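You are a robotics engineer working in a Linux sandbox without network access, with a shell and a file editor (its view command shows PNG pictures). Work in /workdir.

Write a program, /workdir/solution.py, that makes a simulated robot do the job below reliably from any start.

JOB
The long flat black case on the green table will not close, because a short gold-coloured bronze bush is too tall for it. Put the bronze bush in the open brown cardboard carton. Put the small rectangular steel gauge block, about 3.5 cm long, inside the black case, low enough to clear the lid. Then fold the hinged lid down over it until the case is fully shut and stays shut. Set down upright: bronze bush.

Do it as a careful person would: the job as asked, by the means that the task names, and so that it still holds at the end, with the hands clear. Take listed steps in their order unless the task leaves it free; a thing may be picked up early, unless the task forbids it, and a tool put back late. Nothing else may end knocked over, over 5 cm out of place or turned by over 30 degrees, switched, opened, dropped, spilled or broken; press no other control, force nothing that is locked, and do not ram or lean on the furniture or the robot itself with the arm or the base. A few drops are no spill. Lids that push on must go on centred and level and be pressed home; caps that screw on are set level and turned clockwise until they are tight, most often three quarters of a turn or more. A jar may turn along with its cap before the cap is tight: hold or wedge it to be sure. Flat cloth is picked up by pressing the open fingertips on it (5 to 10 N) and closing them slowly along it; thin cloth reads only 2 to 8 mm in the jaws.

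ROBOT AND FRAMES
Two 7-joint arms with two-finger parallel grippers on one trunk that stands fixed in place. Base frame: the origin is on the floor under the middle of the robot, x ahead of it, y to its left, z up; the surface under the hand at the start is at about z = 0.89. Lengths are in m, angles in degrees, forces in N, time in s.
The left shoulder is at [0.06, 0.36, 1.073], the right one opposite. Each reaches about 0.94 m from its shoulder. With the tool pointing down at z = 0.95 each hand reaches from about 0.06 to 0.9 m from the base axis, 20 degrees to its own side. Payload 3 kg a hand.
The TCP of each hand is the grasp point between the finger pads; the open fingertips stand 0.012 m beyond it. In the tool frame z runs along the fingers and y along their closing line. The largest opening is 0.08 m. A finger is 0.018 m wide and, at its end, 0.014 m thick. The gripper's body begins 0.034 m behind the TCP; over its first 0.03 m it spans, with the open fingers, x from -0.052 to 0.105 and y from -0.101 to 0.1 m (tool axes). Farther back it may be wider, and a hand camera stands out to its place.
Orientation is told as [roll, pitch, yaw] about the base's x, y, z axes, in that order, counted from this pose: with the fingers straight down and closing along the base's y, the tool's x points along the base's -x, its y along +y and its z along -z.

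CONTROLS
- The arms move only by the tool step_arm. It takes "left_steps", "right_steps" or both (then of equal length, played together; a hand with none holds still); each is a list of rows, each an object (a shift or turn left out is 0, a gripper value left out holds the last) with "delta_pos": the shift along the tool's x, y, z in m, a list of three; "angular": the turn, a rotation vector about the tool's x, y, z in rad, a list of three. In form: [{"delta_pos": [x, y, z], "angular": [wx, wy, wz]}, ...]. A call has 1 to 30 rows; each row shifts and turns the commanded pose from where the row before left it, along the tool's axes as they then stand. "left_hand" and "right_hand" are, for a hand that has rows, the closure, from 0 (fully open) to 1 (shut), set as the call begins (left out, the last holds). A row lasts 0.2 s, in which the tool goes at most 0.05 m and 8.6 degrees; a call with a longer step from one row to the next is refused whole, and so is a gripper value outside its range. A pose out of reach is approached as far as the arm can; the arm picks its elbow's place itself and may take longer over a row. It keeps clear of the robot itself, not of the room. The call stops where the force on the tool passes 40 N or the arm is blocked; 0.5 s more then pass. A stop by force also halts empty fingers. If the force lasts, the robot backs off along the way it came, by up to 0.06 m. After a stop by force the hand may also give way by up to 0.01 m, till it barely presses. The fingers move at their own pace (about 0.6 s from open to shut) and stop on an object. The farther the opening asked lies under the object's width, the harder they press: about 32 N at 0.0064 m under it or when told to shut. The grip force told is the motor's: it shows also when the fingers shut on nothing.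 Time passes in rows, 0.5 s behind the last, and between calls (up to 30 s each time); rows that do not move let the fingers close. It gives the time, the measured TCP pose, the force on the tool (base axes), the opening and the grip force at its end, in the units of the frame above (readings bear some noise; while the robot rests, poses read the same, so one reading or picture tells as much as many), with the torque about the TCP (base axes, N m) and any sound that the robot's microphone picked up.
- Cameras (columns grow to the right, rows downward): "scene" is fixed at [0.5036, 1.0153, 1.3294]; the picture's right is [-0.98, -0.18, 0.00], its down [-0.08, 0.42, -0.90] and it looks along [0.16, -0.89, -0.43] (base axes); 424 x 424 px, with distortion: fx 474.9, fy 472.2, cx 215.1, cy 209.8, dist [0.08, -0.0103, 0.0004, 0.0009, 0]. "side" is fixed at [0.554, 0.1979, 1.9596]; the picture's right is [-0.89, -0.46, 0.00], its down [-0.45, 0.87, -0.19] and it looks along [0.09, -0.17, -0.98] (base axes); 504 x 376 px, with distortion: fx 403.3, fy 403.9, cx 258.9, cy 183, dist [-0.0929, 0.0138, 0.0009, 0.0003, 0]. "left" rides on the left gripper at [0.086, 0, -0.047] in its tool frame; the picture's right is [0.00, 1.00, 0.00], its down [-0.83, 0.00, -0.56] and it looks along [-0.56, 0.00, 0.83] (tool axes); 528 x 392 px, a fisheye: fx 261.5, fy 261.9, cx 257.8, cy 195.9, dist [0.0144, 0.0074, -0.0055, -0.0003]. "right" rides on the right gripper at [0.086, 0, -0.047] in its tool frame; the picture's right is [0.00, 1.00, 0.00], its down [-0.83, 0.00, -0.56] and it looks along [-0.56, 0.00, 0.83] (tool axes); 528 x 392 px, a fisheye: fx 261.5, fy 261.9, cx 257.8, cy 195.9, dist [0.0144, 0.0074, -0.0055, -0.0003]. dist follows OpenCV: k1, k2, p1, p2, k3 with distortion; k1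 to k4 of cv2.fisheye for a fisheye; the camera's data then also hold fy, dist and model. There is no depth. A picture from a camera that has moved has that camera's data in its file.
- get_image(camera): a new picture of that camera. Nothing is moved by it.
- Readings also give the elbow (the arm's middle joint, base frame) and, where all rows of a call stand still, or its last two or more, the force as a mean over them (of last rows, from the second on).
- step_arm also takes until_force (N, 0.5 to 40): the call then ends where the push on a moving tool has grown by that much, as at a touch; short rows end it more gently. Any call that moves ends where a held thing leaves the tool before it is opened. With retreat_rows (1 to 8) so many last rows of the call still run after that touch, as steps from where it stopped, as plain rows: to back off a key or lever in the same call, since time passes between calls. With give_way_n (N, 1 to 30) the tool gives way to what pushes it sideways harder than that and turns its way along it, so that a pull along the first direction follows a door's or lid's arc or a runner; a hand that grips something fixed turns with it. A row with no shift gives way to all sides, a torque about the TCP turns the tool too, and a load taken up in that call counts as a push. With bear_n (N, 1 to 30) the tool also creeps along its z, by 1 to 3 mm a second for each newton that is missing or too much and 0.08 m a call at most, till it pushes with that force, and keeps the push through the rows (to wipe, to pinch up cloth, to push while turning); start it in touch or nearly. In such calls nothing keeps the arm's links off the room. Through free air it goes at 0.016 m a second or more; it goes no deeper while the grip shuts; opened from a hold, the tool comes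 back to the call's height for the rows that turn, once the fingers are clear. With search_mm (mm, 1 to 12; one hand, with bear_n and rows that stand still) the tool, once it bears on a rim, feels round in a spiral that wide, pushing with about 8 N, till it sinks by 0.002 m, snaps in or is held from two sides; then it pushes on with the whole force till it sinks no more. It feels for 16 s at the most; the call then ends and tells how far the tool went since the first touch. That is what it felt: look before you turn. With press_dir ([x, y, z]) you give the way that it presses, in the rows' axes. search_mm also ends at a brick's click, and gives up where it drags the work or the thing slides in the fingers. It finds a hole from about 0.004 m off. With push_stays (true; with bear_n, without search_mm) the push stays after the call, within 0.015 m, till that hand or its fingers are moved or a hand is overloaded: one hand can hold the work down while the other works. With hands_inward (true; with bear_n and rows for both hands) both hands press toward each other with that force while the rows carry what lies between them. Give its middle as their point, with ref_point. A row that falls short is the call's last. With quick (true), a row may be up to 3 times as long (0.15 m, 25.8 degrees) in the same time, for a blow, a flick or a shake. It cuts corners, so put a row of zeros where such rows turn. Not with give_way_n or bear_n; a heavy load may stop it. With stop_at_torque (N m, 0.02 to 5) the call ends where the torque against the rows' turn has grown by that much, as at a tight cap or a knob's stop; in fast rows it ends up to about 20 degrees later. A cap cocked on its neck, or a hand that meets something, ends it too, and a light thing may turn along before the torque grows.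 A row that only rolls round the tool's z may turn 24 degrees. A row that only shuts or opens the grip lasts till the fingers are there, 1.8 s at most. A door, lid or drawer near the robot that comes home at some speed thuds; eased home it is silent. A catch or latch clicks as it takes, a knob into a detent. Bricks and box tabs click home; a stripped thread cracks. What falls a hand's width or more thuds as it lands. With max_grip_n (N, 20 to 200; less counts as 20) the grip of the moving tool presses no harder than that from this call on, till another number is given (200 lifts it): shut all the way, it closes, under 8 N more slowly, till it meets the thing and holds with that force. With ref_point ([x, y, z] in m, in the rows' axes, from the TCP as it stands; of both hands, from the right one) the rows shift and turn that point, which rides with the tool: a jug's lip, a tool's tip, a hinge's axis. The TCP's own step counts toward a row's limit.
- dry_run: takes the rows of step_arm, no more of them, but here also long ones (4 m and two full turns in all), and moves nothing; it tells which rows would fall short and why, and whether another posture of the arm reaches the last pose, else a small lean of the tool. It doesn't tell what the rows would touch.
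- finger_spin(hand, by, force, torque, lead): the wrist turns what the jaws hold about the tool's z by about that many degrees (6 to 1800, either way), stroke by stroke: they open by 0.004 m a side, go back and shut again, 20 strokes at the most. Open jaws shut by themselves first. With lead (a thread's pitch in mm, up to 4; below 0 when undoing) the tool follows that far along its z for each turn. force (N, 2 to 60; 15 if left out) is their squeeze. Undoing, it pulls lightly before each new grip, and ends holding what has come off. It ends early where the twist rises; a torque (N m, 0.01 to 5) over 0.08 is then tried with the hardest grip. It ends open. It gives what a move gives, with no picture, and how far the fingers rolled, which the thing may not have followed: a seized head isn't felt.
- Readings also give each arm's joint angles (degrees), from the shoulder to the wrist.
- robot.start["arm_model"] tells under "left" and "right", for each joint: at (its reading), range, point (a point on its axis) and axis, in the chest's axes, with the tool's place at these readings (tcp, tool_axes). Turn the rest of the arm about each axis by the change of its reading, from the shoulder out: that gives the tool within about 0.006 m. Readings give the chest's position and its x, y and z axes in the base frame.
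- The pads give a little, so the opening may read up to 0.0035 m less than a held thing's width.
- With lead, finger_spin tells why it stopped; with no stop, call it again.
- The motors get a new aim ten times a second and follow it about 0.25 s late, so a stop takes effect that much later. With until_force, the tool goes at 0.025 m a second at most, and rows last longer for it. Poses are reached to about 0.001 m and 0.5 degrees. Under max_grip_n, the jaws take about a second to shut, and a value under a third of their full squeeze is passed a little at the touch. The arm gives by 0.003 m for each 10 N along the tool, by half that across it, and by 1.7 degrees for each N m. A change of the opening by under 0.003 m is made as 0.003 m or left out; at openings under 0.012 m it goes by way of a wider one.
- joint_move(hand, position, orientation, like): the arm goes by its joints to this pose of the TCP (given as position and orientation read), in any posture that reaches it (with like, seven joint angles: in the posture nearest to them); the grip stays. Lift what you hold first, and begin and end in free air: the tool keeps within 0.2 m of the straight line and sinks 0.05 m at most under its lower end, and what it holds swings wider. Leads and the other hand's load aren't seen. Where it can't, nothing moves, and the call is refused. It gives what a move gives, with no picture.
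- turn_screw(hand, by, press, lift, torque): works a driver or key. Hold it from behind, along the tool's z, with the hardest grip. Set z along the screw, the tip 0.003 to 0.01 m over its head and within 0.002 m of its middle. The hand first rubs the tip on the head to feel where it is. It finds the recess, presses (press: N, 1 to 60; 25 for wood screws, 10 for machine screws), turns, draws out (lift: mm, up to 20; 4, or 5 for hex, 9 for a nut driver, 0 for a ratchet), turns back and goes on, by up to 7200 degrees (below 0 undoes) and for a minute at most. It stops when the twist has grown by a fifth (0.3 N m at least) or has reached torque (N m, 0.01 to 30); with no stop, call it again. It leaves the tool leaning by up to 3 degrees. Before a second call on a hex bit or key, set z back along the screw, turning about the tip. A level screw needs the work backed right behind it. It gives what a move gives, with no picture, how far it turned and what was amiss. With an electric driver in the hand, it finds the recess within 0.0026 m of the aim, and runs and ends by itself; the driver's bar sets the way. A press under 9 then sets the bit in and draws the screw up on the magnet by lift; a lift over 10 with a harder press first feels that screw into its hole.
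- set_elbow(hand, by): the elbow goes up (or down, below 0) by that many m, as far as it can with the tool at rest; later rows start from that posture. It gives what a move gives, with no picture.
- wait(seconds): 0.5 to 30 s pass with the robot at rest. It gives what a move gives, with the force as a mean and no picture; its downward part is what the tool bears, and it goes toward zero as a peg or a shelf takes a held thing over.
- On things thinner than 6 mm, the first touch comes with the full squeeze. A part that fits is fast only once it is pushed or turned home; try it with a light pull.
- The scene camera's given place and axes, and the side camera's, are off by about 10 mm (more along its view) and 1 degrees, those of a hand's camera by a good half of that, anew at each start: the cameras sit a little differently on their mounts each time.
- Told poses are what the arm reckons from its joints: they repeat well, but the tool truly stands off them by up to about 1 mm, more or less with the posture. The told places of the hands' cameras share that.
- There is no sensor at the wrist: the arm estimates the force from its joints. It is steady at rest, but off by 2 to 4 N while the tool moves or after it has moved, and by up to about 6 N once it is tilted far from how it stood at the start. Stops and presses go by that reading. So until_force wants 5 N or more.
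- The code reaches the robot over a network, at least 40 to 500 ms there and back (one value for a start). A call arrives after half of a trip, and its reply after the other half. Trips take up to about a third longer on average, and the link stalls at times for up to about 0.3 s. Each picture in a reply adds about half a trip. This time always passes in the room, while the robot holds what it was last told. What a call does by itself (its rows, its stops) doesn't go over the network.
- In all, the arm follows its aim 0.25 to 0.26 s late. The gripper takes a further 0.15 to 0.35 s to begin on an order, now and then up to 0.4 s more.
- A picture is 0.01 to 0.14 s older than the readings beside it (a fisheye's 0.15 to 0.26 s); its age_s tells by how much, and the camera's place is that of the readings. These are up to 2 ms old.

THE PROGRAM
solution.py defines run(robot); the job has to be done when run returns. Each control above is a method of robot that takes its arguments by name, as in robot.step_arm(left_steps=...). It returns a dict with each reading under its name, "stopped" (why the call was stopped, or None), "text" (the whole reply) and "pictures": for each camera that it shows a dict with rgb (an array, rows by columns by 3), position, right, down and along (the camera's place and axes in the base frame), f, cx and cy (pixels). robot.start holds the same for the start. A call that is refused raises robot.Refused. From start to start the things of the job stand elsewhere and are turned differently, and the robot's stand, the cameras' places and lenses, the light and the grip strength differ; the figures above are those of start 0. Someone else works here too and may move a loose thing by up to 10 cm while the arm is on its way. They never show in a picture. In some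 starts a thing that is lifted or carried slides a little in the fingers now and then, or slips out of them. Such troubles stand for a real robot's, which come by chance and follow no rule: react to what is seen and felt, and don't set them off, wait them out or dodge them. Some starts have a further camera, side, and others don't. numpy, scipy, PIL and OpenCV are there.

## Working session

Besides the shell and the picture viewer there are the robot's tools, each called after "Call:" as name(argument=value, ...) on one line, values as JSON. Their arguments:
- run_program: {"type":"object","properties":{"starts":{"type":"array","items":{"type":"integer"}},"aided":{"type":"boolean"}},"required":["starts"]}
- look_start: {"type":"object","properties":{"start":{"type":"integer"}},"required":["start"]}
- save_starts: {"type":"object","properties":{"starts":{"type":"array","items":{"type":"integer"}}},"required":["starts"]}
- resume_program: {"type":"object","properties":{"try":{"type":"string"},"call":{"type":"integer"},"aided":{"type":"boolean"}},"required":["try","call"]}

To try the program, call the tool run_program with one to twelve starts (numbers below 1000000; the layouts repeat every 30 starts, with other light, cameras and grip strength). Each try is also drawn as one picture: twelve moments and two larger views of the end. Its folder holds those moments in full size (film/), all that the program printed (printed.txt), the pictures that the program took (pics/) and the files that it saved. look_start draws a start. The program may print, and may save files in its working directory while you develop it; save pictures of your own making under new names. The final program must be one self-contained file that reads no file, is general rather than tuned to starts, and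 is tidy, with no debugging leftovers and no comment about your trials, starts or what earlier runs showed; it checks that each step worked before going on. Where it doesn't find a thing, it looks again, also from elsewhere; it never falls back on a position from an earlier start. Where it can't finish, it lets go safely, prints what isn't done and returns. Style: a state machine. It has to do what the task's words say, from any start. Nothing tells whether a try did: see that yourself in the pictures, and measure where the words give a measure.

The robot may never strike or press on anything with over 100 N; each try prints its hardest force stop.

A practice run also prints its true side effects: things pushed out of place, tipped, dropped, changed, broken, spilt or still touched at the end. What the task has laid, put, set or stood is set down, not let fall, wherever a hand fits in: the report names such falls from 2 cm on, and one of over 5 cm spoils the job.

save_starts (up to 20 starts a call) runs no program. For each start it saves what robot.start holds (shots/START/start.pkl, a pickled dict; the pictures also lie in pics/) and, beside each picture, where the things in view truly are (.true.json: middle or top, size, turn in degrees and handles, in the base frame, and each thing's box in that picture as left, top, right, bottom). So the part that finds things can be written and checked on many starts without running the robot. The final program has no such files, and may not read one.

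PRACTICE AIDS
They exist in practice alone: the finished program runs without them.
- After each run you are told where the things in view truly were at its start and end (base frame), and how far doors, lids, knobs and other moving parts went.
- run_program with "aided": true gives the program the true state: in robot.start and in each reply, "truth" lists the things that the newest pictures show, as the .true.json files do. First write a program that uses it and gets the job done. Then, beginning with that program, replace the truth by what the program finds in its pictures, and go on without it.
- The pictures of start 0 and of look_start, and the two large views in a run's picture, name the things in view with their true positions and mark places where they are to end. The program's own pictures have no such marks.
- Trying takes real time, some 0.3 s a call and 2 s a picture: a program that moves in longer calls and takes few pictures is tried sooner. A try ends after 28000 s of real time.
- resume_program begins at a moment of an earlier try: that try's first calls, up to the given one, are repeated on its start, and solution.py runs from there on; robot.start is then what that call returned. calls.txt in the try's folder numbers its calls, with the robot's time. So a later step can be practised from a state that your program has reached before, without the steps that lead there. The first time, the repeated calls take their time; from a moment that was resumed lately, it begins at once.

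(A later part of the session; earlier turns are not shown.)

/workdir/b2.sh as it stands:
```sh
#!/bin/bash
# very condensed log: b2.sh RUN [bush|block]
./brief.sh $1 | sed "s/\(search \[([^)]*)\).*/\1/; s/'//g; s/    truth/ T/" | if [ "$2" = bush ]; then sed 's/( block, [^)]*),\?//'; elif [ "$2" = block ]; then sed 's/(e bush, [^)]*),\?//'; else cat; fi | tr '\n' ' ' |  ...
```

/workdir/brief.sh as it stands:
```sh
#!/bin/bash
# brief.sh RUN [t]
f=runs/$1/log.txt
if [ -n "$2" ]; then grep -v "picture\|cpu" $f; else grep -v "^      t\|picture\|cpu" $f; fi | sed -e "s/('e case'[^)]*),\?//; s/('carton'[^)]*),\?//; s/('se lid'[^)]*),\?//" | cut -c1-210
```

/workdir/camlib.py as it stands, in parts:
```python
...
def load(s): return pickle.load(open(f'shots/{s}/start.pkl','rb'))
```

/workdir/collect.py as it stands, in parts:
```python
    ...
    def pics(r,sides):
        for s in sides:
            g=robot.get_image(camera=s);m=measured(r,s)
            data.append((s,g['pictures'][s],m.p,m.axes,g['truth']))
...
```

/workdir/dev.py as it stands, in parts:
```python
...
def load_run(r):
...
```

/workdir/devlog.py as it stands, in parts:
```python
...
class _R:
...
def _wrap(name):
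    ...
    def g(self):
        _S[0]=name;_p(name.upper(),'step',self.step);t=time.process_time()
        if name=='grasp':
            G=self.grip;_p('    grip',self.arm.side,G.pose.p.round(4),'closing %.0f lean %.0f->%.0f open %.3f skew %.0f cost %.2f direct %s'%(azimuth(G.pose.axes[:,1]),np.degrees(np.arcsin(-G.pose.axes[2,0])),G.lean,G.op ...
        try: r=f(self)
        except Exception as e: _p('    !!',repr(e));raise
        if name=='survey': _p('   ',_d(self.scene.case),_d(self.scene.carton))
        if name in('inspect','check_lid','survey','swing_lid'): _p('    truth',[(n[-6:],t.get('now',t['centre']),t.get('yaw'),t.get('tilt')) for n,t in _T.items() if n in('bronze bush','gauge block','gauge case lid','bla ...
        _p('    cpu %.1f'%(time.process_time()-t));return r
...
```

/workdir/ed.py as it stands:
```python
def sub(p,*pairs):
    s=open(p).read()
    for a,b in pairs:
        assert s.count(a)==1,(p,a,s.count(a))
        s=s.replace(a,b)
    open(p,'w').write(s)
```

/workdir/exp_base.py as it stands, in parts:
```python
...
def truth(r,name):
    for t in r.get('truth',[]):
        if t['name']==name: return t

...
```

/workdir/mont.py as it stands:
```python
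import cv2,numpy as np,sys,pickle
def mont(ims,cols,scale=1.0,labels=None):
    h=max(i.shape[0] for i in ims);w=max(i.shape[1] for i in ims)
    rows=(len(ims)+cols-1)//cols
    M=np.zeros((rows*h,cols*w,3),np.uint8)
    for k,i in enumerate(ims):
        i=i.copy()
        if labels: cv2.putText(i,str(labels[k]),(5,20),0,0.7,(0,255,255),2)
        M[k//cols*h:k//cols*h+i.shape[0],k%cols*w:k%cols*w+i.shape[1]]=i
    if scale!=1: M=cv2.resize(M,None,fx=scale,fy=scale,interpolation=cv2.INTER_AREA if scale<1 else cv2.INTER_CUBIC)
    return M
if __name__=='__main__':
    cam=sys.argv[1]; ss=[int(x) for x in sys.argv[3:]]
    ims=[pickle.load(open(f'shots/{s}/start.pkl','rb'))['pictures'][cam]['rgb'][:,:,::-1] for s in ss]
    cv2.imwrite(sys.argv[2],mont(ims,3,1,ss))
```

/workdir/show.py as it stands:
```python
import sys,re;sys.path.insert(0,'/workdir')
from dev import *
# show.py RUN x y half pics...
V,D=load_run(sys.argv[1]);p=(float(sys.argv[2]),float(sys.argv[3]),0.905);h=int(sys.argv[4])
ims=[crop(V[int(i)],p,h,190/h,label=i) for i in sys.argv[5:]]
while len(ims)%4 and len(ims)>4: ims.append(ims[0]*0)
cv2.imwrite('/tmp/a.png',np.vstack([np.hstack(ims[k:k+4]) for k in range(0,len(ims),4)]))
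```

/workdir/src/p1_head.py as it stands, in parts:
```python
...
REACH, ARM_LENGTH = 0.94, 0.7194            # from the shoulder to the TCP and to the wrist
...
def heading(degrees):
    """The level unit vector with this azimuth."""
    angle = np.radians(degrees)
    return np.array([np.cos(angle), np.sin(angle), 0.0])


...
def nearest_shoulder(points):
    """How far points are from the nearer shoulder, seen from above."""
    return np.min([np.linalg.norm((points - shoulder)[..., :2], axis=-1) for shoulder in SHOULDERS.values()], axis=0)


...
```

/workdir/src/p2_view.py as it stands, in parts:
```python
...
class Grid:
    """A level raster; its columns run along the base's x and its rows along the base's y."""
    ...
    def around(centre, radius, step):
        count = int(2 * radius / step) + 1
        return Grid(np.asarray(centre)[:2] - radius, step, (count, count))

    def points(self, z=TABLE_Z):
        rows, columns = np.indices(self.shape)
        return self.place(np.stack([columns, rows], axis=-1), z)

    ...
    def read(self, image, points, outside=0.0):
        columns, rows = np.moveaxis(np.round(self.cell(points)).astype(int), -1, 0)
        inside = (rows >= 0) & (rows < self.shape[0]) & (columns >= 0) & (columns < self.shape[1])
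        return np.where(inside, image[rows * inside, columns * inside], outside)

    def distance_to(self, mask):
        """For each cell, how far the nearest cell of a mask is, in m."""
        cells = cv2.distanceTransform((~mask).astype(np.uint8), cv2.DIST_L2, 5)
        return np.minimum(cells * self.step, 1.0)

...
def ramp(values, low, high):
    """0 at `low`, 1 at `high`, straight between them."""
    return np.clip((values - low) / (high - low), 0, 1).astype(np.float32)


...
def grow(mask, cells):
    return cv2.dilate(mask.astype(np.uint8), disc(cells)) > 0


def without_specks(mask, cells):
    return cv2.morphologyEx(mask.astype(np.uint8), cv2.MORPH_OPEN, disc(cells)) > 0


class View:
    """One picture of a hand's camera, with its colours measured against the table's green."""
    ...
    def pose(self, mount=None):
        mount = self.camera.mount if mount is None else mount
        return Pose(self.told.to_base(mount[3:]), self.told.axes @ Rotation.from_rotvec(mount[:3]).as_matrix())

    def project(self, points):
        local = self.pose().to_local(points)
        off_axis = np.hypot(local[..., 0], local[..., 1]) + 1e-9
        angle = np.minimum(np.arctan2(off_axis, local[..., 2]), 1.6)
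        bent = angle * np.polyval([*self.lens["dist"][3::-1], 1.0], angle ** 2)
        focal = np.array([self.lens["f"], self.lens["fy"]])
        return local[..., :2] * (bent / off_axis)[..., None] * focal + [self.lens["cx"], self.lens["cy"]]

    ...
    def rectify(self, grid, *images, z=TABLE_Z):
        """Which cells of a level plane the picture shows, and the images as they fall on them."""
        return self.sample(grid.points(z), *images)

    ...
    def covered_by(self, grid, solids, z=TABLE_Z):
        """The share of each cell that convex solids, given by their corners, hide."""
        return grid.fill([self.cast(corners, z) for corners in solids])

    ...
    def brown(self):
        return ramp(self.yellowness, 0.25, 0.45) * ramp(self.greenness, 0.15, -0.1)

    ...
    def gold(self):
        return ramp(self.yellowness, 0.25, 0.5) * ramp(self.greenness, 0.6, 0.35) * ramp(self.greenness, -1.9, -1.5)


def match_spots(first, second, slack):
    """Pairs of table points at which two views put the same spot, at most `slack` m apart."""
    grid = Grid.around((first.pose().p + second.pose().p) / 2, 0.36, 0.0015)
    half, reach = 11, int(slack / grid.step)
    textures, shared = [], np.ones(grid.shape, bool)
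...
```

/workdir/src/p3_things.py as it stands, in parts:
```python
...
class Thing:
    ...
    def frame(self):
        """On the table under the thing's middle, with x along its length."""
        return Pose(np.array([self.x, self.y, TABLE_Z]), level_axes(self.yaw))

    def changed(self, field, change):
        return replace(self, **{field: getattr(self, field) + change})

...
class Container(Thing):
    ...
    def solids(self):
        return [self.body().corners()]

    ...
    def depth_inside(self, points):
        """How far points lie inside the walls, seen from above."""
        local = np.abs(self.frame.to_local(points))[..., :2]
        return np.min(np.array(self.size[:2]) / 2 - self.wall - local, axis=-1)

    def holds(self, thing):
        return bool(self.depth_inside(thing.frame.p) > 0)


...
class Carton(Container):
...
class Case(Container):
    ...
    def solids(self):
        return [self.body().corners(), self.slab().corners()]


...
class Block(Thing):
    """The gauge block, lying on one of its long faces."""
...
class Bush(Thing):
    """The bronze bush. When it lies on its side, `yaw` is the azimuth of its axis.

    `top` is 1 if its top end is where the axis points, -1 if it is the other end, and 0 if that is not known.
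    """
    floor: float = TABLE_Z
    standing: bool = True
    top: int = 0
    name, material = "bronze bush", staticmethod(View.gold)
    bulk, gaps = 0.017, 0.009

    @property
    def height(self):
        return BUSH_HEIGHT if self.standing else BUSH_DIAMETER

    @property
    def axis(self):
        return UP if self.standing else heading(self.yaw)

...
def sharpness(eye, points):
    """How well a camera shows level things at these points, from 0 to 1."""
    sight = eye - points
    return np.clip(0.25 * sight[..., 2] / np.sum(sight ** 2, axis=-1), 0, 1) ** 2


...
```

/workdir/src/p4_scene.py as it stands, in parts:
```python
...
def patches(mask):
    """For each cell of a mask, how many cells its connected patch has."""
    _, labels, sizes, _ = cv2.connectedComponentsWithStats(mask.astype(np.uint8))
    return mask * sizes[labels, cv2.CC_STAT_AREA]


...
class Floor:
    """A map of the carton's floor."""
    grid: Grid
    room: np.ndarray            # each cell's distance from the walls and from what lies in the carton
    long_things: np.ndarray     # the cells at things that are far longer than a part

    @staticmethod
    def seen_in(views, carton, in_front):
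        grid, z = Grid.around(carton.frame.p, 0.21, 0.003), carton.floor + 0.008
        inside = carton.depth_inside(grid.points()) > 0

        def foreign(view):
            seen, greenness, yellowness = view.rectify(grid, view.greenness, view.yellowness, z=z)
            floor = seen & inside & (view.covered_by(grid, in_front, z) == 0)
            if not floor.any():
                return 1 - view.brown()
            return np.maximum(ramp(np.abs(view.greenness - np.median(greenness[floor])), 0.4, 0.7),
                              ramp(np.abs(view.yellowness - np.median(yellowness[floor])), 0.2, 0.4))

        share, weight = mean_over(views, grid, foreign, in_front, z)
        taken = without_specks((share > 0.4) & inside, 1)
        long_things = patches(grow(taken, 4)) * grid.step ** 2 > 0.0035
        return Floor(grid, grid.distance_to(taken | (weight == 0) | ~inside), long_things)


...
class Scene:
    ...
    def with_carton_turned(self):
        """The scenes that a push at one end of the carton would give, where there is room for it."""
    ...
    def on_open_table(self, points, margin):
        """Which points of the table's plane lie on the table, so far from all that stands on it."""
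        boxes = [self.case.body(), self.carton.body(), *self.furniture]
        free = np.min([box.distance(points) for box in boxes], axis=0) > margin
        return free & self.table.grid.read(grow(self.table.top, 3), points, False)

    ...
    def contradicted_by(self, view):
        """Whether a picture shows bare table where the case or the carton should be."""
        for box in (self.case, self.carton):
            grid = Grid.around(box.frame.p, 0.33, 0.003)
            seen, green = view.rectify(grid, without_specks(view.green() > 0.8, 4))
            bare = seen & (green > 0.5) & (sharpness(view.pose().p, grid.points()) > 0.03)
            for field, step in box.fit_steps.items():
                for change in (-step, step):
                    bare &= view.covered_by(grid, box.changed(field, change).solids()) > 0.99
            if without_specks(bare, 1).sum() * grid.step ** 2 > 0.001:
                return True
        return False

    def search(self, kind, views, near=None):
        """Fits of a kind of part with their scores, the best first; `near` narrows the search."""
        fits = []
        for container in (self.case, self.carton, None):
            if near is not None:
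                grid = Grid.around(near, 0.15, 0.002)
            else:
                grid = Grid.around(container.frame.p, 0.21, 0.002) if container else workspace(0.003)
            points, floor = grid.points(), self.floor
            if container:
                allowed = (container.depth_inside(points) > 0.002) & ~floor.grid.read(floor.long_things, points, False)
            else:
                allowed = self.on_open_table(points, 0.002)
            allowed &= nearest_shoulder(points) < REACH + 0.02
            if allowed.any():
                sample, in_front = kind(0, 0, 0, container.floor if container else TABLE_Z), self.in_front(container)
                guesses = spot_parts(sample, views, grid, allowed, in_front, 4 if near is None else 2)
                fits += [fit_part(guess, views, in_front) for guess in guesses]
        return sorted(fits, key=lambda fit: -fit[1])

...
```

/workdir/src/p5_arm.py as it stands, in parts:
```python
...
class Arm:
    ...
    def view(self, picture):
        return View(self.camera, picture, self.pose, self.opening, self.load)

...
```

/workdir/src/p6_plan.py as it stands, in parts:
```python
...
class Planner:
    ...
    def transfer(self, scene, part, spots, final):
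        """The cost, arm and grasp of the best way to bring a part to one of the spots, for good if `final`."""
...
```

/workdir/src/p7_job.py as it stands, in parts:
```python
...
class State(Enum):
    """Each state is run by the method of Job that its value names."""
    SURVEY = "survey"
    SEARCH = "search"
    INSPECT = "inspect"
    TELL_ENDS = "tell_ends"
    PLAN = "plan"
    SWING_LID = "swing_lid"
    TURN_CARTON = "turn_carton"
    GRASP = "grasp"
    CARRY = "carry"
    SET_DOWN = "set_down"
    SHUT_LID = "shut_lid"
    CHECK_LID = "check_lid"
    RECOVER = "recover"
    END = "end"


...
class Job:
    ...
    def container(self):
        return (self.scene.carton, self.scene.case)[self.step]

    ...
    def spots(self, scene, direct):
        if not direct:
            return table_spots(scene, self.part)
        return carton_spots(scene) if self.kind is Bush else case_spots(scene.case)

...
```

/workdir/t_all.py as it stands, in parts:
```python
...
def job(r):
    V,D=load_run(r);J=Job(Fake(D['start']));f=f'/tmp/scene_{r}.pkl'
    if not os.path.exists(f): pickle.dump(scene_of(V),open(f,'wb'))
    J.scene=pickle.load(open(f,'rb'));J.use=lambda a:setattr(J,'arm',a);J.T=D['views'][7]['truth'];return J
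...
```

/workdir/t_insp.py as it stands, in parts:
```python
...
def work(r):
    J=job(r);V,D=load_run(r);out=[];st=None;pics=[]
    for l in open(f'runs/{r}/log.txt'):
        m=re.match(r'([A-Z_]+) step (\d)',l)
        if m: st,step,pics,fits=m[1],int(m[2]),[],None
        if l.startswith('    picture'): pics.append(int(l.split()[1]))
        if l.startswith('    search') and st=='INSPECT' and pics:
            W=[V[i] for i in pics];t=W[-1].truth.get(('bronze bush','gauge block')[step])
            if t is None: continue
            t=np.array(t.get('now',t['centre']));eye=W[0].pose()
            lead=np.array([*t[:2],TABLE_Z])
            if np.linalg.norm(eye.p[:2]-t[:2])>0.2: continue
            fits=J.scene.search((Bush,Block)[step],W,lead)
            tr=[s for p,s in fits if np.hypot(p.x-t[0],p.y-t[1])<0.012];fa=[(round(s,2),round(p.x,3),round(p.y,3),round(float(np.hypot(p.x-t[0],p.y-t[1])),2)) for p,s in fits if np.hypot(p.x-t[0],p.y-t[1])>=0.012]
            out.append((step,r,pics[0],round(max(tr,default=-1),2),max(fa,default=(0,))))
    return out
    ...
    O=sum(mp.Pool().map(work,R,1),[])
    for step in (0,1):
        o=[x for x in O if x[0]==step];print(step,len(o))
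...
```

View /tmp/a.png

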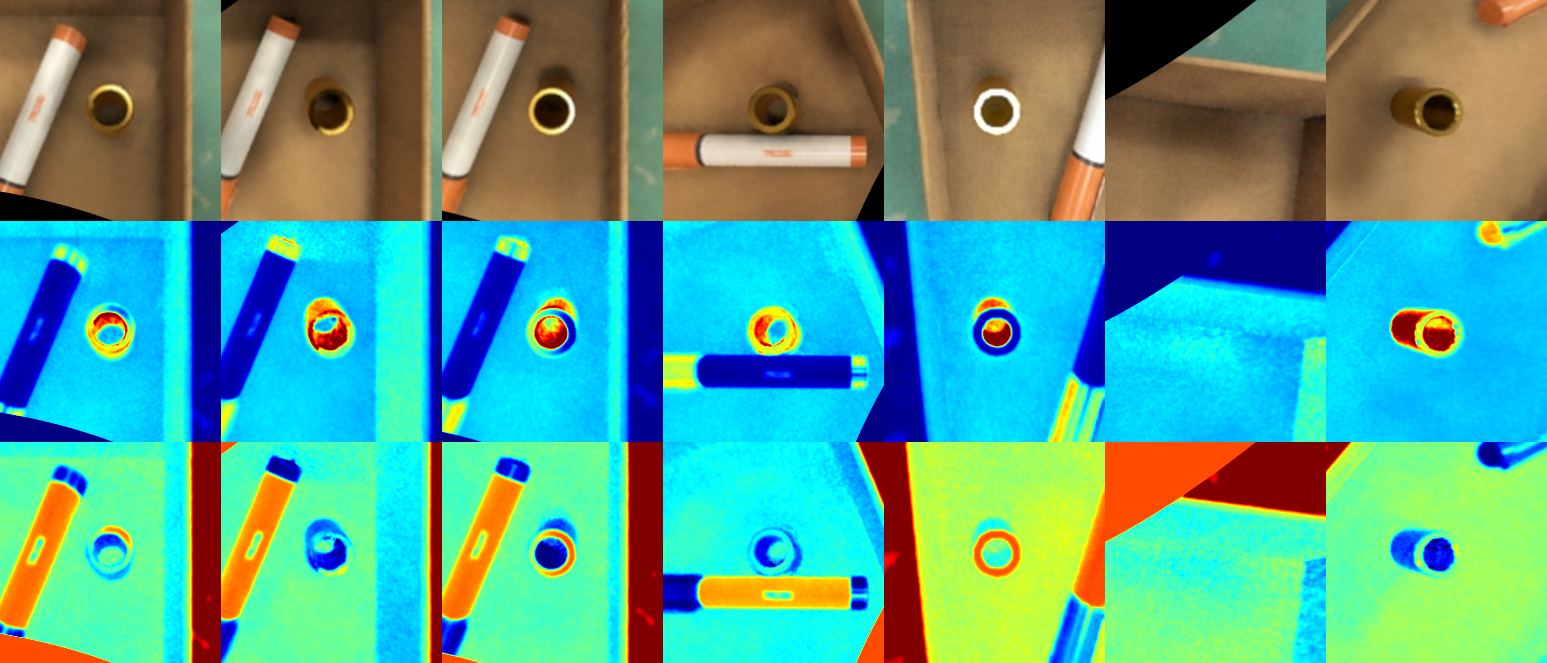

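```bash
cd /workdir && python3 - <<'EOF'
from ed import sub
sub('src/p2_view.py',('''* ramp(self.greenness, -1.9, -1.5)
''','''* ramp(self.greenness, -1.9, -1.5)

    def gold_on_card(self):
        """Cardboard is golden too, but the bush is yellower, and orange plastic is redder."""
        hue, card = self.yellowness + self.greenness / 2, self.usable & (self.brown() > 0.9)
        return self.brown() * ramp(hue - (np.median(hue[card]) if card.any() else 0.0), 0.06, 0.2)
'''))
sub('src/p3_things.py',('''    name, material = "bronze bush", staticmethod(View.gold)
    bulk, gaps = 0.017, 0.009
''','''    name, bulk, gaps = "bronze bush", 0.017, 0.009

    def material(self, view):
        return view.gold_on_card() if self.floor == Carton.floor else view.gold()
'''))
EOF
sed -i 's/out.append((step,r,pics\[0\],round(max(tr,default=-1),2),max(fa,default=(0,))))/out.append((2 if step==0 and J.scene.carton.depth_inside(t)>0 else step,r,pics[0],round(max(tr,default=-1),2),max(fa,default=(0,))))/; s/for step in (0,1):/for step in (0,1,2):/' t_insp.py
sed -i 's/if np.linalg.norm(eye.p\[:2\]-t\[:2\])>0.2: continue/if max(np.linalg.norm(np.cross(unit(t-w.pose().p),w.pose().axes[:,2])) for w in W)>0.62 or np.linalg.norm(eye.p[:2]-t[:2])>0.16: continue/' t_insp.py
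time python3 t_insp.py 010 2>&1 | sed 's/np.float64//g; s/_start/_/g'
```

```text
0 63
 true [(0.73, '018_38', 11), (0.79, '010_98', 36), (0.79, '019_39', 31), (0.8, '010_98', 8), (0.81, '011_41', 14), (0.81, '019_35', 17), (0.81, '019_44', 20), (0.82, '010_109', 15)]
 false [(0.35, (0.697), (0.312), 0.11, '010_98', 22), (0.29, (0.644), (-0.179), 0.12, '019_47', 8), (0.26, (0.682), (0.14), 0.08, '019_44', 13), (0.16, (0.637), (-0.173), 0.08, '019_39', 13), (0.1, (0.572), (-0.15), 0.16, '010_94', 8), (0.1, (0.676), (-0.179), 0.12, '019_59', 8), (0.08, (0.524), (0.046), 0.16, '010_118', 15), (0.05, (0.671), (-0.374), 0.08, '019_44', 28)]
1 51
 true [(0.56, '018_85', 21), (0.69, '018_38', 29), (0.72, '011_51', 18), (0.72, '011_57', 18), (0.73, '018_37', 24), (0.73, '018_61', 22), (0.74, '011_54', 20), (0.74, '018_37', 21)]
 false [(0.53, (0.793), (0.021), 0.14, '018_72', 30), (0.47, (0.686), (-0.112), 0.04, '018_76', 18), (0.46, (0.532), (-0.116), 0.06, '018_61', 22), (0.43, (0.654), (-0.113), 0.05, '011_51', 18), (0.43, (0.673), (-0.104), 0.14, '011_54', 20), (0.42, (0.702), (-0.102), 0.13, '011_54', 14), (0.42, (0.634), (-0.062), 0.05, '018_72', 37), (0.41, (0.618), (-0.111), 0.07, '011_78', 30)]
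2 38
 true [(0.78, '011_57', 12), (0.78, '019_52', 11), (0.79, '018_37', 12), (0.83, '019_32', 22), (0.83, '019_44', 34), (0.85, '019_59', 125), (0.86, '011_78', 15), (0.86, '019_59', 53)]
 false [(0.33, (0.682), (0.083), 0.18, '010_104', 23), (0.07, (0.464), (0.191), 0.18, '011_55', 15), (0.04, (0.874), (0.51), 0.13, '018_61', 12), (0.02, (0.68), (0.233), 0.13, '018_72', 12), (0.01, (0.732), (0.429), 0.18, '010_94', 15), (0, '011_41', 21), (0, '011_51', 12), (0, '011_57', 12)]
real	0m58.233s
user	1m48.670s
sys	0m3.957s
```

```bash
cd /workdir && for r in 44 32; do grep -B4 "hand was stopped" runs/019_start$r/log.txt | grep "^      t" | cut -c1-200; done; grep -B3 "hand was stopped" runs/019_start44/log.txt | head -0; grep -B7 "hand was stopped" runs/019_start44/log.txt | grep picture;  grep -B7 "hand was stopped" runs/019_start32/log.txt | grep picture
```

```text
      t162.9 r 7 [0.6638, 0.0393, 0.9734] [-0.1, -17.9, 89.2] F [-1.9, -0.6, 0.9] w 0.047 j7 -60.2 el1.29  
      t166.6 r 6 [0.6644, 0.0571, 0.9187] [-0.3, -17.9, 89.2] F [-1.5, -0.5, 1.7] w 0.047 j7 -59.0 el1.27 stopped in row 5 (right hand): the force on the tool changed by as muc 
      t147.7 l 9 [0.7803, 0.3436, 0.989] [0.1, -0.2, 20.0] F [0.6, -1.7, 1.9] w 0.047 j7 20.1 el1.28  
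      t151.6 l 6 [0.7793, 0.344, 0.923] [0.2, -0.2, 20.0] F [-0.1, -0.7, 4.3] w 0.047 j7 19.9 el1.27 stopped in row 6 (left hand): the force on the tool changed by as much 
    picture 19
    picture 21
```

```bash
cd /workdir && ./b2.sh 019_start44 | sed -n 5,7p | cut -c1-200; python3 - <<'EOF'
import cv2,numpy as np,sys
sys.path.insert(0,'.')
from dev import *
V,D=load_run('019_start44')
a=V[19].lens['rgb'][...,::-1];b=V[20].lens['rgb'][...,::-1]
import glob
print(sorted(glob.glob('runs/019_start44/film/*')))
cv2.imwrite('/tmp/a.png',np.hstack([a,b]))
EOF
```

```text
INSPECT [(Bush[0.6637, 0.0586, 91.25, 0.89, 0.0, 0.0], 0.83) T [(e bush, [0.663, 0.058, 0.902], -10.0, 91), ( block, [0.714, 0.044, 0.897], -129.0, 0), ] 
INSPECT [(Bush[0.6634, 0.0586, 92.5, 0.89, 0.0, 0.0], 0.85) T [(e bush, [0.663, 0.058, 0.902], -10.0, 91), ( block, [0.714, 0.044, 0.897], -129.0, 0), ] TELL_ENDS PLAN 
GRASP grip right [0.6634 0.0571 0.9062] closing 179 lean 18->-50 open 0.047 skew 0 cost 0.58 direct False confirm Bush[0.6623, 0.0612, 90.4948, 0.89, 0.0, -1.0] 0.83 !! (the hand was stopped on its wa
['runs/019_start44/film/00_0s.png', 'runs/019_start44/film/01_22s.png', 'runs/019_start44/film/02_53s.png', 'runs/019_start44/film/03_79s.png', 'runs/019_start44/film/04_98s.png', 'runs/019_start44/film/05_123s.png', 'runs/019_start44/film/06_153s.png', 'runs/019_start44/film/07_182s.png', 'runs/019_start44/film/08_227s.png', 'runs/019_start44/film/09_276s.png', 'runs/019_start44/film/10_331s.png', 'runs/019_start44/film/11_372s.png']
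```

View /tmp/a.png

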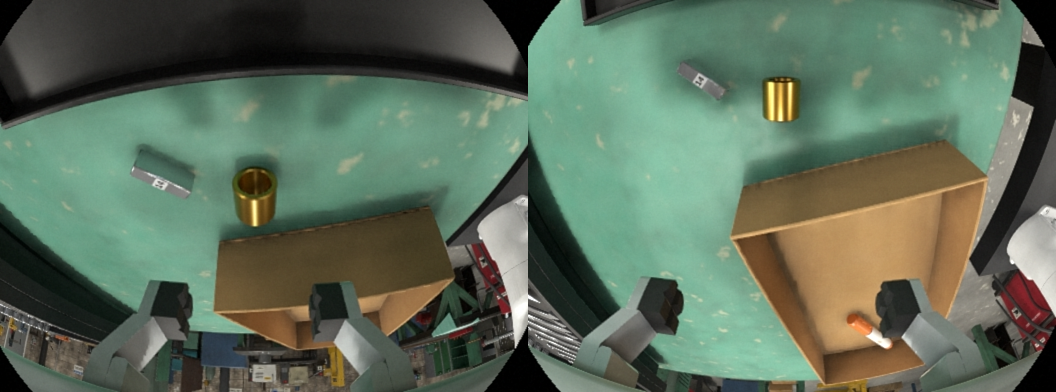

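```bash
cd /workdir && python3 - <<'EOF'
from ed import sub
sub('src/p4_scene.py',
('''    room: np.ndarray            # each cell's distance from the walls and from what lies in the carton
    long_things: np.ndarray     # the cells at things that are far longer than a part
''','''    room: np.ndarray        # each cell's distance from the walls and from what lies in the carton
'''),
('''        long_things = patches(grow(taken, 4)) * grid.step ** 2 > 0.0035
        return Floor(grid, grid.distance_to(taken | (weight == 0) | ~inside), long_things)
''','''        return Floor(grid, grid.distance_to(taken | (weight == 0) | ~inside))
'''),
('''            points, floor = grid.points(), self.floor
            if container:
                allowed = (container.depth_inside(points) > 0.002) & ~floor.grid.read(floor.long_things, points, False)
            else:
                allowed = self.on_open_table(points, 0.002)
''','''            points = grid.points()
            allowed = container.depth_inside(points) > 0.002 if container else self.on_open_table(points, 0.002)
'''))
EOF
grep -n "patches(" src/*.py
cat > /tmp/t.py <<'EOF'
import sys;sys.path.insert(0,'/workdir')
from t_all import *
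import re
def work(r):
    J=job(r);V,D=load_run(r);out=[];st=None;pics=[];done=0
    s=[J.scene.search(k,V[:8]) for k in (Bush,Block)]
    for k,fits,n in zip((Bush,Block),s,('bronze bush','gauge block')):
        t=J.T.get(n);t=t and t['centre'];rank=[i for i,(p,_) in enumerate(fits) if t and np.hypot(p.x-t[0],p.y-t[1])<0.02]
        out.append((k.__name__,r,rank[:1],max([round(sc,2) for p,sc in fits if J.scene.carton.holds(p)],default=0)))
    for l in open(f'runs/{r}/log.txt'):
        m=re.match(r'([A-Z_]+) step (\d)',l)
        if m: st,step,pics=m[1],int(m[2]),[]
        if l.startswith('    picture'): pics.append(int(l.split()[1]))
        if l.startswith('    search') and st=='INSPECT' and pics and step==0:
            W=[V[i] for i in pics];t=W[-1].truth.get('bronze bush');t=np.array(t.get('now',t['centre']))
            if J.scene.carton.depth_inside(t)>0 and not done:
                done=1;c=J.scene.carton.frame.p
                for k in (Bush,Block): out.append(('close'+k.__name__,r,[0],max([round(sc,2) for p,sc in J.scene.search(k,W,c) if J.scene.carton.holds(p) and (k is Block or np.hypot(p.x-t[0],p.y-t[1])>0.012)],default=0)))
    return out
R=[r.split('/')[1] for r in sorted(glob.glob('runs/0*/data.pkl')) if r>='runs/011']
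O=sum(mp.Pool().map(work,R,1),[])
for k in ('Bush','Block','closeBush','closeBlock'):
    o=[x for x in O if x[0]==k];print(k,len(o),'in carton',[(x[3],x[1]) for x in sorted(o,key=lambda x:-x[3])[:5]],'rank',[(x[1],x[2]) for x in o if x[2]!=[0]])
EOF
python3 /tmp/t.py | sed 's/_start/_/g'
```

```text
src/p4_scene.py:17:def patches(mask):
src/p4_scene.py:69:        sizes = patches(without_specks(green > 0.6, 2))
Bush 24 in carton [(0.17, '019_44'), (0, '011_41'), (0, '011_51'), (0, '011_53'), (0, '011_54')] rank []
Block 24 in carton [(0.7, '019_50'), (0.65, '019_35'), (0.61, '018_61'), (0.61, '019_47'), (0.58, '018_72')] rank [('018_72', []), ('019_35', [2])]
closeBush 24 in carton [(0.32, '019_44'), (0.2, '019_32'), (0.1, '011_53'), (0.07, '018_85'), (0.03, '018_61')] rank []
closeBlock 24 in carton [(0.76, '011_55'), (0.7, '011_57'), (0.69, '011_70'), (0.67, '011_51'), (0.65, '018_72')] rank []
```

```bash
cd /workdir && python3 - <<'EOF'
from ed import sub
sub('src/p4_scene.py',
('''    room: np.ndarray        # each cell's distance from the walls and from what lies in the carton
''','''    room: np.ndarray            # each cell's distance from the walls and from what lies in the carton
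    long_things: np.ndarray     # the cells at things that are far longer than a part
'''),
('''        return Floor(grid, grid.distance_to(taken | (weight == 0) | ~inside))
''','''        long_things = patches(grow(taken, 4)) * grid.step ** 2 > 0.0035
        return Floor(grid, grid.distance_to(taken | (weight == 0) | ~inside), long_things)
'''),
('''            allowed &= nearest_shoulder(points) < REACH + 0.02
''','''            allowed &= nearest_shoulder(points) < REACH + 0.02
            if kind is Block:       # a piece of a white pen looks like it
                allowed &= ~self.floor.grid.read(self.floor.long_things, points, False)
'''))
EOF
python3 /tmp/t.py | sed 's/_start/_/g'
```

```text
Bush 24 in carton [(0.17, '019_44'), (0, '011_41'), (0, '011_51'), (0, '011_53'), (0, '011_54')] rank []
Block 24 in carton [(0, '011_41'), (0, '011_51'), (0, '011_53'), (0, '011_54'), (0, '011_55')] rank [('018_72', [])]
closeBush 24 in carton [(0.32, '019_44'), (0.2, '019_32'), (0.1, '011_53'), (0.07, '018_85'), (0.03, '018_61')] rank []
closeBlock 24 in carton [(0.1, '019_52'), (0.06, '019_44'), (0, '011_41'), (0, '011_51'), (0, '011_53')] rank []
```

```bash
cd /workdir && python3 show.py 018_start85 0.657 -0.148 70 21 22 29 30
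```

```text
(no output)
```

View /tmp/a.png

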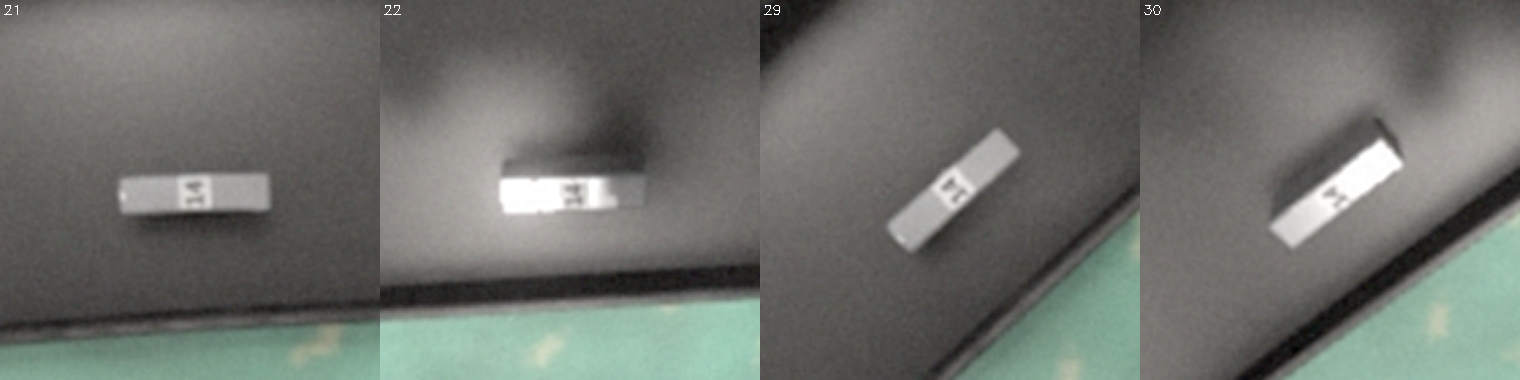

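```bash
cd /workdir && grep -v "^      t\|cpu" runs/018_start37/log.txt | grep -B14 -A12 "not as it was" | grep -v "picture [0-7]$" | cut -c1-330; python3 - <<'EOF'
import cv2,numpy as np,sys
sys.path.insert(0,'.')
from t_all import *
V,D=load_run('018_start37');J=job('018_start37')
for i in range(8,20):
    if J.scene.contradicted_by(V[i]): break
print(i);v=V[i];im=v.lens['rgb'][...,::-1].copy()
for b in (J.scene.case,J.scene.carton):
    for s in b.solids():
        for a,c in itertools.combinations(range(8),2):
            if bin(a^c).count('1')==1: cv2.polylines(im,[v.project(np.linspace(s[a],s[c],20)).astype(np.int32)],False,(0,0,255))
cv2.imwrite('/tmp/a.png',im)
EOF
```

```text
    picture 10
    confirm Bush[0.6594, -0.0664, 64.0721, 0.894, 1.0, 1.0] 0.91
CARRY step 0
    picture 11
SET_DOWN step 0
INSPECT step 0
    picture 12
    picture 13
    search [('Bush[0.6471, 0.2956, 1.25, 0.893, 1.0, 0.0]', 0.84), ('Bush[0.7439, 0.2754, 200.0, 0.893, 0.0, 0.0]', 0.17)]
    truth [('e bush', [0.648, 0.295, 0.905], -142.0, 0), (' block', [0.784, -0.153, 0.897], -172.0, 0), ('se lid', 105.0, None, None), ('carton', [0.696, 0.291, 0.92], 177.0, 0), ('e case', [0.659, -0.065, 0.899], 93.0, 0)]
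SEARCH step 1
    search [('Block[0.7846, -0.1538, 100.0, 0.89, 0.014]', 0.67), ('Block[0.467, -0.477, 85.0, 0.89, 0.014]', 0.41), ('Block[0.92, -0.1721, 91.25, 0.89, 0.014]', 0.32)]
INSPECT step 1
    picture 14
    !! Setback('the case or the carton is not as it was')
RECOVER step 1
SURVEY step 1
    picture 15
    picture 16
    picture 17
    picture 18
    picture 19
    picture 20
    search [('Block[0.7846, -0.1541, 100.0, 0.89, 0.014]', 0.65), ('Block[0.4531, -0.4583, -10.0, 0.89, 0.014]', 0.39), ('Block[0.9204, -0.1721, 91.25, 0.89, 0.014]', 0.33)]
    Case[0.655, -0.0665, 2.8125, 105.0] Carton[0.6965, 0.2925, -3.0]
    truth [('e bush', [0.648, 0.295, 0.905], -142.0, 0), (' block', [0.784, -0.153, 0.897], -172.0, 0), ('se lid', 105.0, None, None), ('carton', [0.696, 0.291, 0.92], 177.0, 0), ('e case', [0.659, -0.065, 0.899], 93.0, 0)]
SEARCH step 1
14
```

View /tmp/a.png

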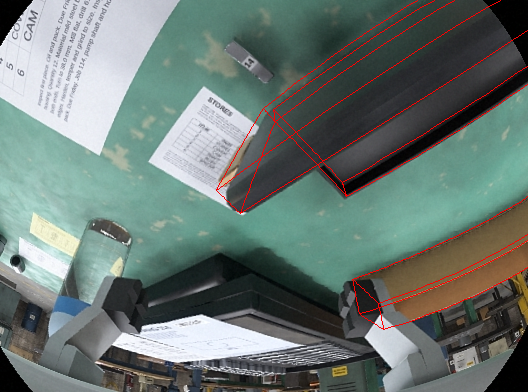

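```bash
cd /workdir && python3 - <<'EOF'
import cv2,numpy as np,sys
sys.path.insert(0,'.')
from t_all import *
V,D=load_run('018_start37');J=job('018_start37');view=V[14];im=view.lens['rgb'][...,::-1].copy()
for box in (J.scene.case,J.scene.carton):
    grid = Grid.around(box.frame.p, 0.33, 0.003)
    seen, green = view.rectify(grid, without_specks(view.green() > 0.8, 4))
    bare = seen & (green > 0.5) & (sharpness(view.pose().p, grid.points()) > 0.03)
    for field, step in box.fit_steps.items():
        for change in (-step, step):
            bare &= view.covered_by(grid, box.changed(field, change).solids()) > 0.99
    bare=without_specks(bare,1);print(bare.sum()*grid.step**2,view.pose().p)
    for u in view.project(grid.points()[bare]).astype(int): cv2.circle(im,tuple(map(int,u)),1,(0,0,255),-1)
cv2.imwrite('/tmp/a.png',im)
EOF
```

```text
0.001359 [ 0.74849316 -0.18662151  1.06400332]
0.0 [ 0.74849316 -0.18662151  1.06400332]
```

View /tmp/a.png

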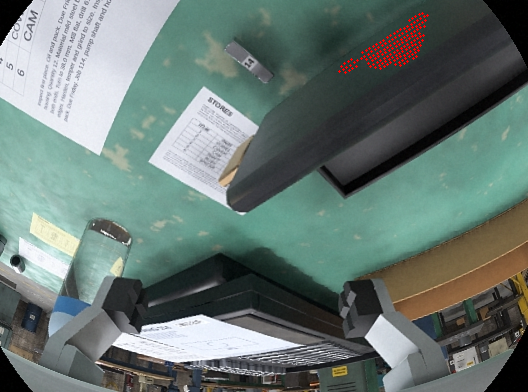

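```bash
cd /workdir && python3 - <<'EOF'
from ed import sub
sub('src/p4_scene.py',('''        """Whether a picture shows bare table where the case or the carton should be."""
''','''        """Whether a picture shows bare table, not just its dark mirror image, where the case or the carton should be."""
        table = without_specks((view.green() > 0.8) & (view.light > -0.6), 4)
'''),("view.rectify(grid, without_specks(view.green() > 0.8, 4))","view.rectify(grid, table)"))
EOF
cat > /tmp/t.py <<'EOF'
import sys;sys.path.insert(0,'/workdir')
from t_all import *
def work(r):
    J=job(r);V,D=load_run(r);S=J.scene;fa=[];hit=[]
    lid=105
    for i in range(8,min(len(V),45)):
        v=V[i];t=v.truth.get('gauge case lid',{}).get('now',105)
        if v.d['state']=='survey' or abs(t-105)>2: continue
        if S.contradicted_by(v): fa.append(i)
    rng=np.random.default_rng(0)
    for st,step,name in (('carry',0,'carton'),('carry',1,'case'),('shut_lid',2,'case'),('grasp',0,'case')):
        I=[i for i in range(len(V)) if D['views'][i]['state']==st and D['views'][i]['step']==step][:1]
        for i in I:
            for d in (0.02,0.035,0.06):
                h=d*heading(rng.uniform(0,360));b=getattr(S,name);hit.append((st+str(step),d,replace(S,**{name:replace(b,x=b.x+h[0],y=b.y+h[1])}).contradicted_by(V[i])))
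    return r,fa,hit
R=[r.split('/')[1] for r in sorted(glob.glob('runs/0*/data.pkl')) if r>='runs/011']
O=mp.Pool().map(work,R,1);print([(r,f) for r,f,h in O if f])
H=sum([h for r,f,h in O],[])
for k in sorted({h[:2] for h in H}): print(k,'%d/%d'%(sum(h[2] for h in H if h[:2]==k),sum(h[:2]==k for h in H)),end='; ')
EOF
python3 /tmp/t.py
```

```text
[('011_start78', [27, 30, 31, 32])]
('carry0', 0.02) 11/23; ('carry0', 0.035) 10/23; ('carry0', 0.06) 10/23; ('carry1', 0.02) 1/16; ('carry1', 0.035) 1/16; ('carry1', 0.06) 2/16; ('grasp0', 0.02) 0/24; ('grasp0', 0.035) 1/24; ('grasp0', 0.06) 17/24; ('shut_lid2', 0.02) 3/16; ('shut_lid2', 0.035) 16/16; ('shut_lid2', 0.06) 7/16; 
```

```bash
cd /workdir && python3 - <<'EOF'
import pickle,glob,numpy as np,re
for f in sorted(glob.glob('runs/0*/data.pkl')):
    if f<'runs/008': continue
    D=pickle.load(open(f,'rb'));first={};mv={}
    for t in D['start'].get('truth') or []: first[t['name']]=np.array(t['centre'][:2])
    lifted=set()
    for i,v in enumerate(D['views']):
        for n,t in v['truth'].items():
            c=np.array(t['centre'][:2]);first.setdefault(n,c)
            if n not in mv and n not in lifted and np.linalg.norm(c-first[n])>0.012 and 'lid' not in n: mv[n]=(i,v['state'],v['step'],round(float(np.linalg.norm(c-first[n])),3))
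        if v['state']=='grasp' and (i+1==len(D['views']) or True): 
            L=('bronze bush','gauge block')[v['step']]
            lifted.add(L)
    if mv: print(f[5:-9],mv)
EOF
grep -c "no longer" runs/0*/printed.txt | grep -v ":0"
```

```text
runs/008_start41/printed.txt:14
runs/008_start55/printed.txt:14
runs/011_start41/printed.txt:2
runs/011_start53/printed.txt:1
runs/011_start55/printed.txt:1
runs/011_start78/printed.txt:1
runs/019_start59/printed.txt:1Traceback (most recent call last):
  File "<stdin>", line 5, in <module>
KeyError: 'centre'
```

```bash
cd /workdir && python3 - <<'EOF'
import pickle,glob,numpy as np,re
for f in sorted(glob.glob('runs/0*/data.pkl')):
    if f<'runs/008': continue
    D=pickle.load(open(f,'rb'));first={};mv={}
    for t in D['start'].get('truth') or []:
        if 'centre' in t: first[t['name']]=np.array(t['centre'][:2])
    lifted=set()
    for i,v in enumerate(D['views']):
        for n,t in v['truth'].items():
            if 'centre' not in t: continue
            c=np.array(t['centre'][:2]);first.setdefault(n,c)
            if n not in mv and n not in lifted and np.linalg.norm(c-first[n])>0.012 and 'lid' not in n: mv[n]=(i,v['state'],v['step'],round(float(np.linalg.norm(c-first[n])),3))
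        if v['state']=='grasp': lifted.add(('bronze bush','gauge block')[v['step']])
    if mv: print(f[5:-9],mv)
EOF
for r in 011_start53 011_start78 019_start59; do ./b2.sh $r | grep -B1 -A1 "no longer" | cut -c1-230; done
```

```text
008_start33 {'chrome wrench': (19, 'grasp', 1, 0.039)}
008_start41 {'chrome wrench': (3, 'survey', 0, 0.038)}
008_start46 {'stores slip': (17, 'carry', 1, 0.019)}
009_start65 {'bronze bush': (14, 'ends', 0, 0.083), 'chrome wrench': (21, 'inspect', 0, 0.078)}
009_start69 {'bronze bush': (14, 'ends', 0, 0.058)}
009_start70 {'bronze bush': (14, 'ends', 0, 0.062)}
009_start75 {'bronze bush': (14, 'ends', 0, 0.06), 'chrome wrench': (38, 'ends', 0, 0.039)}
009_start77 {'chrome wrench': (22, 'tell_ends', 0, 0.117)}
009_start80 {'bronze bush': (10, 'ends', 0, 0.091)}
009_start89 {'bronze bush': (10, 'ends', 0, 0.068)}
010_start104 {'chrome wrench': (16, 'inspect', 0, 0.039)}
010_start109 {'chrome wrench': (16, 'inspect', 0, 0.078)}
010_start96 {'chrome wrench': (16, 'inspect', 0, 0.039)}
010_start98 {'chrome wrench': (19, 'ends', 0, 0.039)}
011_start41 {'chrome wrench': (3, 'survey', 0, 0.038)}
011_start51 {'chrome wrench': (14, 'inspect', 1, 0.039)}
011_start53 {'bronze bush': (10, 'grasp', 0, 0.065)}
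011_start55 {'bronze bush': (10, 'grasp', 0, 0.064)}
011_start57 {'chrome wrench': (12, 'inspect', 0, 0.117)}
011_start70 {'chrome wrench': (14, 'inspect', 1, 0.117)}
011_start78 {'bronze bush': (10, 'grasp', 0, 0.065), 'chrome wrench': (18, 'inspect', 1, 0.039), 'open parts carton': (21, 'survey', 1, 0.03), 'marker pen': (23, 'survey', 1, 0.044)}
018_start38 {'chrome wrench': (18, 'inspect', 0, 0.039)}
018_start61 {'chrome wrench': (11, 'carry', 0, 0.117), 'steel socket': (15, 'inspect', 1, 0.02)}
018_start63 {'chrome wrench': (13, 'inspect', 0, 0.156)}
018_start72 {'chrome wrench': (25, 'carry', 1, 0.039)}
018_start76 {'chrome wrench': (12, 'inspect', 0, 0.039)}
018_start85 {'chrome wrench': (13, 'inspect', 0, 0.039)}
019_start32 {'chrome wrench': (12, 'inspect', 0, 0.039)}
019_start35 {'chrome wrench': (13, 'tell_ends', 0, 0.039)}
019_start47 {'chrome wrench': (24, 'tell_ends', 0, 0.117)}
019_start50 {'chrome wrench': (18, 'inspect', 0, 0.039)}
019_start52 {'chrome wrench': (13, 'tell_ends', 0, 0.234)}
019_start59 {'bronze bush': (10, 'grasp', 0, 0.071), 'chrome wrench': (39, 'inspect', 0, 0.039)}
INSPECT [(Bush[0.6584, -0.0155, 10.0, 0.894, 1.0, 0.0], 0.93) T [(e bush, [0.659, -0.015, 0.906], 90.0, 0), ( block, [0.662, 0.073, 0.897], 98.0, 0), ] PLAN 
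GRASP grip left [ 0.6584 -0.0155 0.92 ] closing 20 lean 0->0 open 0.047 skew 0 cost 0.56 direct True confirm Bush[0.6584, -0.0155, 95.1026, 0.894, 1.0, 1.0] 0.0 !! (the bronze bush is no longer where it was) RECOVER 
INSPECT [(Bush[0.5976, -0.0395, 8.75, 0.894, 1.0, 0.0], 0.94) T [(e bush, [0.599, -0.039, 0.907], 89.0, 0), ( block, [0.662, 0.073, 0.897], 98.0, 0), ] PLAN 
INSPECT [(Bush[0.6585, -0.0654, 2.5, 0.894, 1.0, 0.0], 0.93) T [(e bush, [0.659, -0.065, 0.906], 90.0, 0), ( block, [0.899, 0.025, 0.897], -140.0, 0), ] PLAN 
GRASP grip left [ 0.6585 -0.0654 0.9138] closing -20 lean 14->14 open 0.047 skew 0 cost 0.22 direct True confirm Bush[0.6585, -0.0654, 83.7472, 0.894, 1.0, 1.0] 0.0 !! (the bronze bush is no longer where it was) RECOVER 
INSPECT [(Bush[0.7209, -0.0466, 10.0, 0.894, 1.0, 0.0], 0.84) T [(e bush, [0.721, -0.047, 0.907], 100.0, 0), ( block, [0.899, 0.025, 0.897], -140.0, 0), ] PLAN 
INSPECT [(Bush[0.6574, -0.0664, 10.0, 0.894, 1.0, 0.0], 0.93) T [(e bush, [0.659, -0.065, 0.906], 90.0, 0), ( block, [0.76, 0.067, 0.897], 3.0, 0), ] PLAN 
GRASP grip left [ 0.6574 -0.0664 0.9138] closing 0 lean 14->14 open 0.047 skew 0 cost 0.22 direct True confirm Bush[0.6574, -0.0664, 72.3556, 0.894, 1.0, 1.0] 0.0 !! (the bronze bush is no longer where it was) RECOVER 
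INSPECT [(Bush[0.7284, -0.084, 3.75, 0.894, 1.0, 0.0], 0.92) T [(e bush, [0.728, -0.082, 0.907], 90.0, 0), ( block, [0.76, 0.067, 0.897], 3.0, 0), ] 
```

```bash
cd /workdir && for f in runs/01[18]*/log.txt; do grep -B2 "click" $f | sed 's/.*\[[-0-9.]*, [-0-9.]*, \([0-9.]*\)\] \[.*F \[.*, \([-0-9.]*\)\] w.*/\1:\2/' | tr '\n' ' '; echo -n "| "; done; echo
cat > /tmp/t.py <<'EOF'
import sys;sys.path.insert(0,'/workdir')
from t_all import *
import dev
for r in ('008_start48','011_start78'):
    J=job(r);J.step=1;t=J.T['gauge block'];b=Block(*t['centre'][:2],t['yaw']+90);print(J.scene.carton,J.T['marker pen']['centre'])
    for push in (0.02,0.03,0.035,0.04,0.05):
        Scene.with_carton_turned.__globals__['CARTON_PUSH']=push;o=[]
        for S in J.scene.with_carton_turned():
            for d in (True,False):
                J.part=b;c,a,g=J.planner.transfer(S,b,J.spots(S,d),d)
                if g: o.append('%.0f d%d cost %.1f lean %d w %.0f'%(S.carton.yaw-J.scene.carton.yaw,d,c,g.lean,g.widths[0]*1e3+8))
        print(push,o)
EOF
python3 /tmp/t.py
```

```text
0.9367:3.0 0.9342:5.2 0.9324:5.5 | 0.9366:3.0 0.9351:4.7 0.9325:4.3 | 0.936:4.1 0.9337:6.6 0.9318:7.1 | 0.9369:8.0 0.9341:8.2 0.9323:10.4 | 0.9374:3.7 0.9356:6.2 0.9321:6.7 | 0.9365:7.6 0.9339:7.5 0.9326:10.2 | 0.9375:2.5 0.9358:4.5 0.9333:3.8 | 0.9364:6.4 0.9341:6.9 0.9327:9.8 | 0.9371:4.3 0.9353:3.4 0.9329:5.0 | 0.937:1.4 0.9357:3.4 0.9327:5.0 | 0.9368:3.0 0.9355:4.2 0.9326:4.5 | 0.9369:8.2 0.9342:7.5 0.933:9.8 | 0.9366:1.2 0.9341:3.9 0.932:4.2 | 0.937:3.7 0.9343:5.1 0.9325:6.3 | 0.9373:3.1 0.9363:4.9 0.9329:4.6 | 0.9372:1.2 0.9355:4.3 0.933:4.1 | 
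Carton(x=np.float64(0.6945000000000001), y=np.float64(0.15700000000000003), yaw=np.float64(3.0)) [0.79, 0.169, 0.902]
0.02 []
0.03 []
0.035 ['7 d0 cost 14.5 lean -50 w 35']
0.04 ['8 d1 cost 13.0 lean -40 w 9', '8 d0 cost 10.0 lean -47 w 35']
0.05 ['10 d1 cost 7.2 lean -35 w 9', '10 d0 cost 7.2 lean -35 w 9']
Carton(x=np.float64(0.6935000000000001), y=np.float64(0.15700000000000003), yaw=np.float64(3.0)) [0.79, 0.169, 0.902]
0.02 []
0.03 []
0.035 ['7 d0 cost 13.7 lean -50 w 35']
0.04 ['8 d1 cost 12.1 lean -40 w 9', '8 d0 cost 10.0 lean -47 w 35']
0.05 ['10 d1 cost 7.1 lean -35 w 9', '10 d0 cost 7.2 lean -35 w 9']
```

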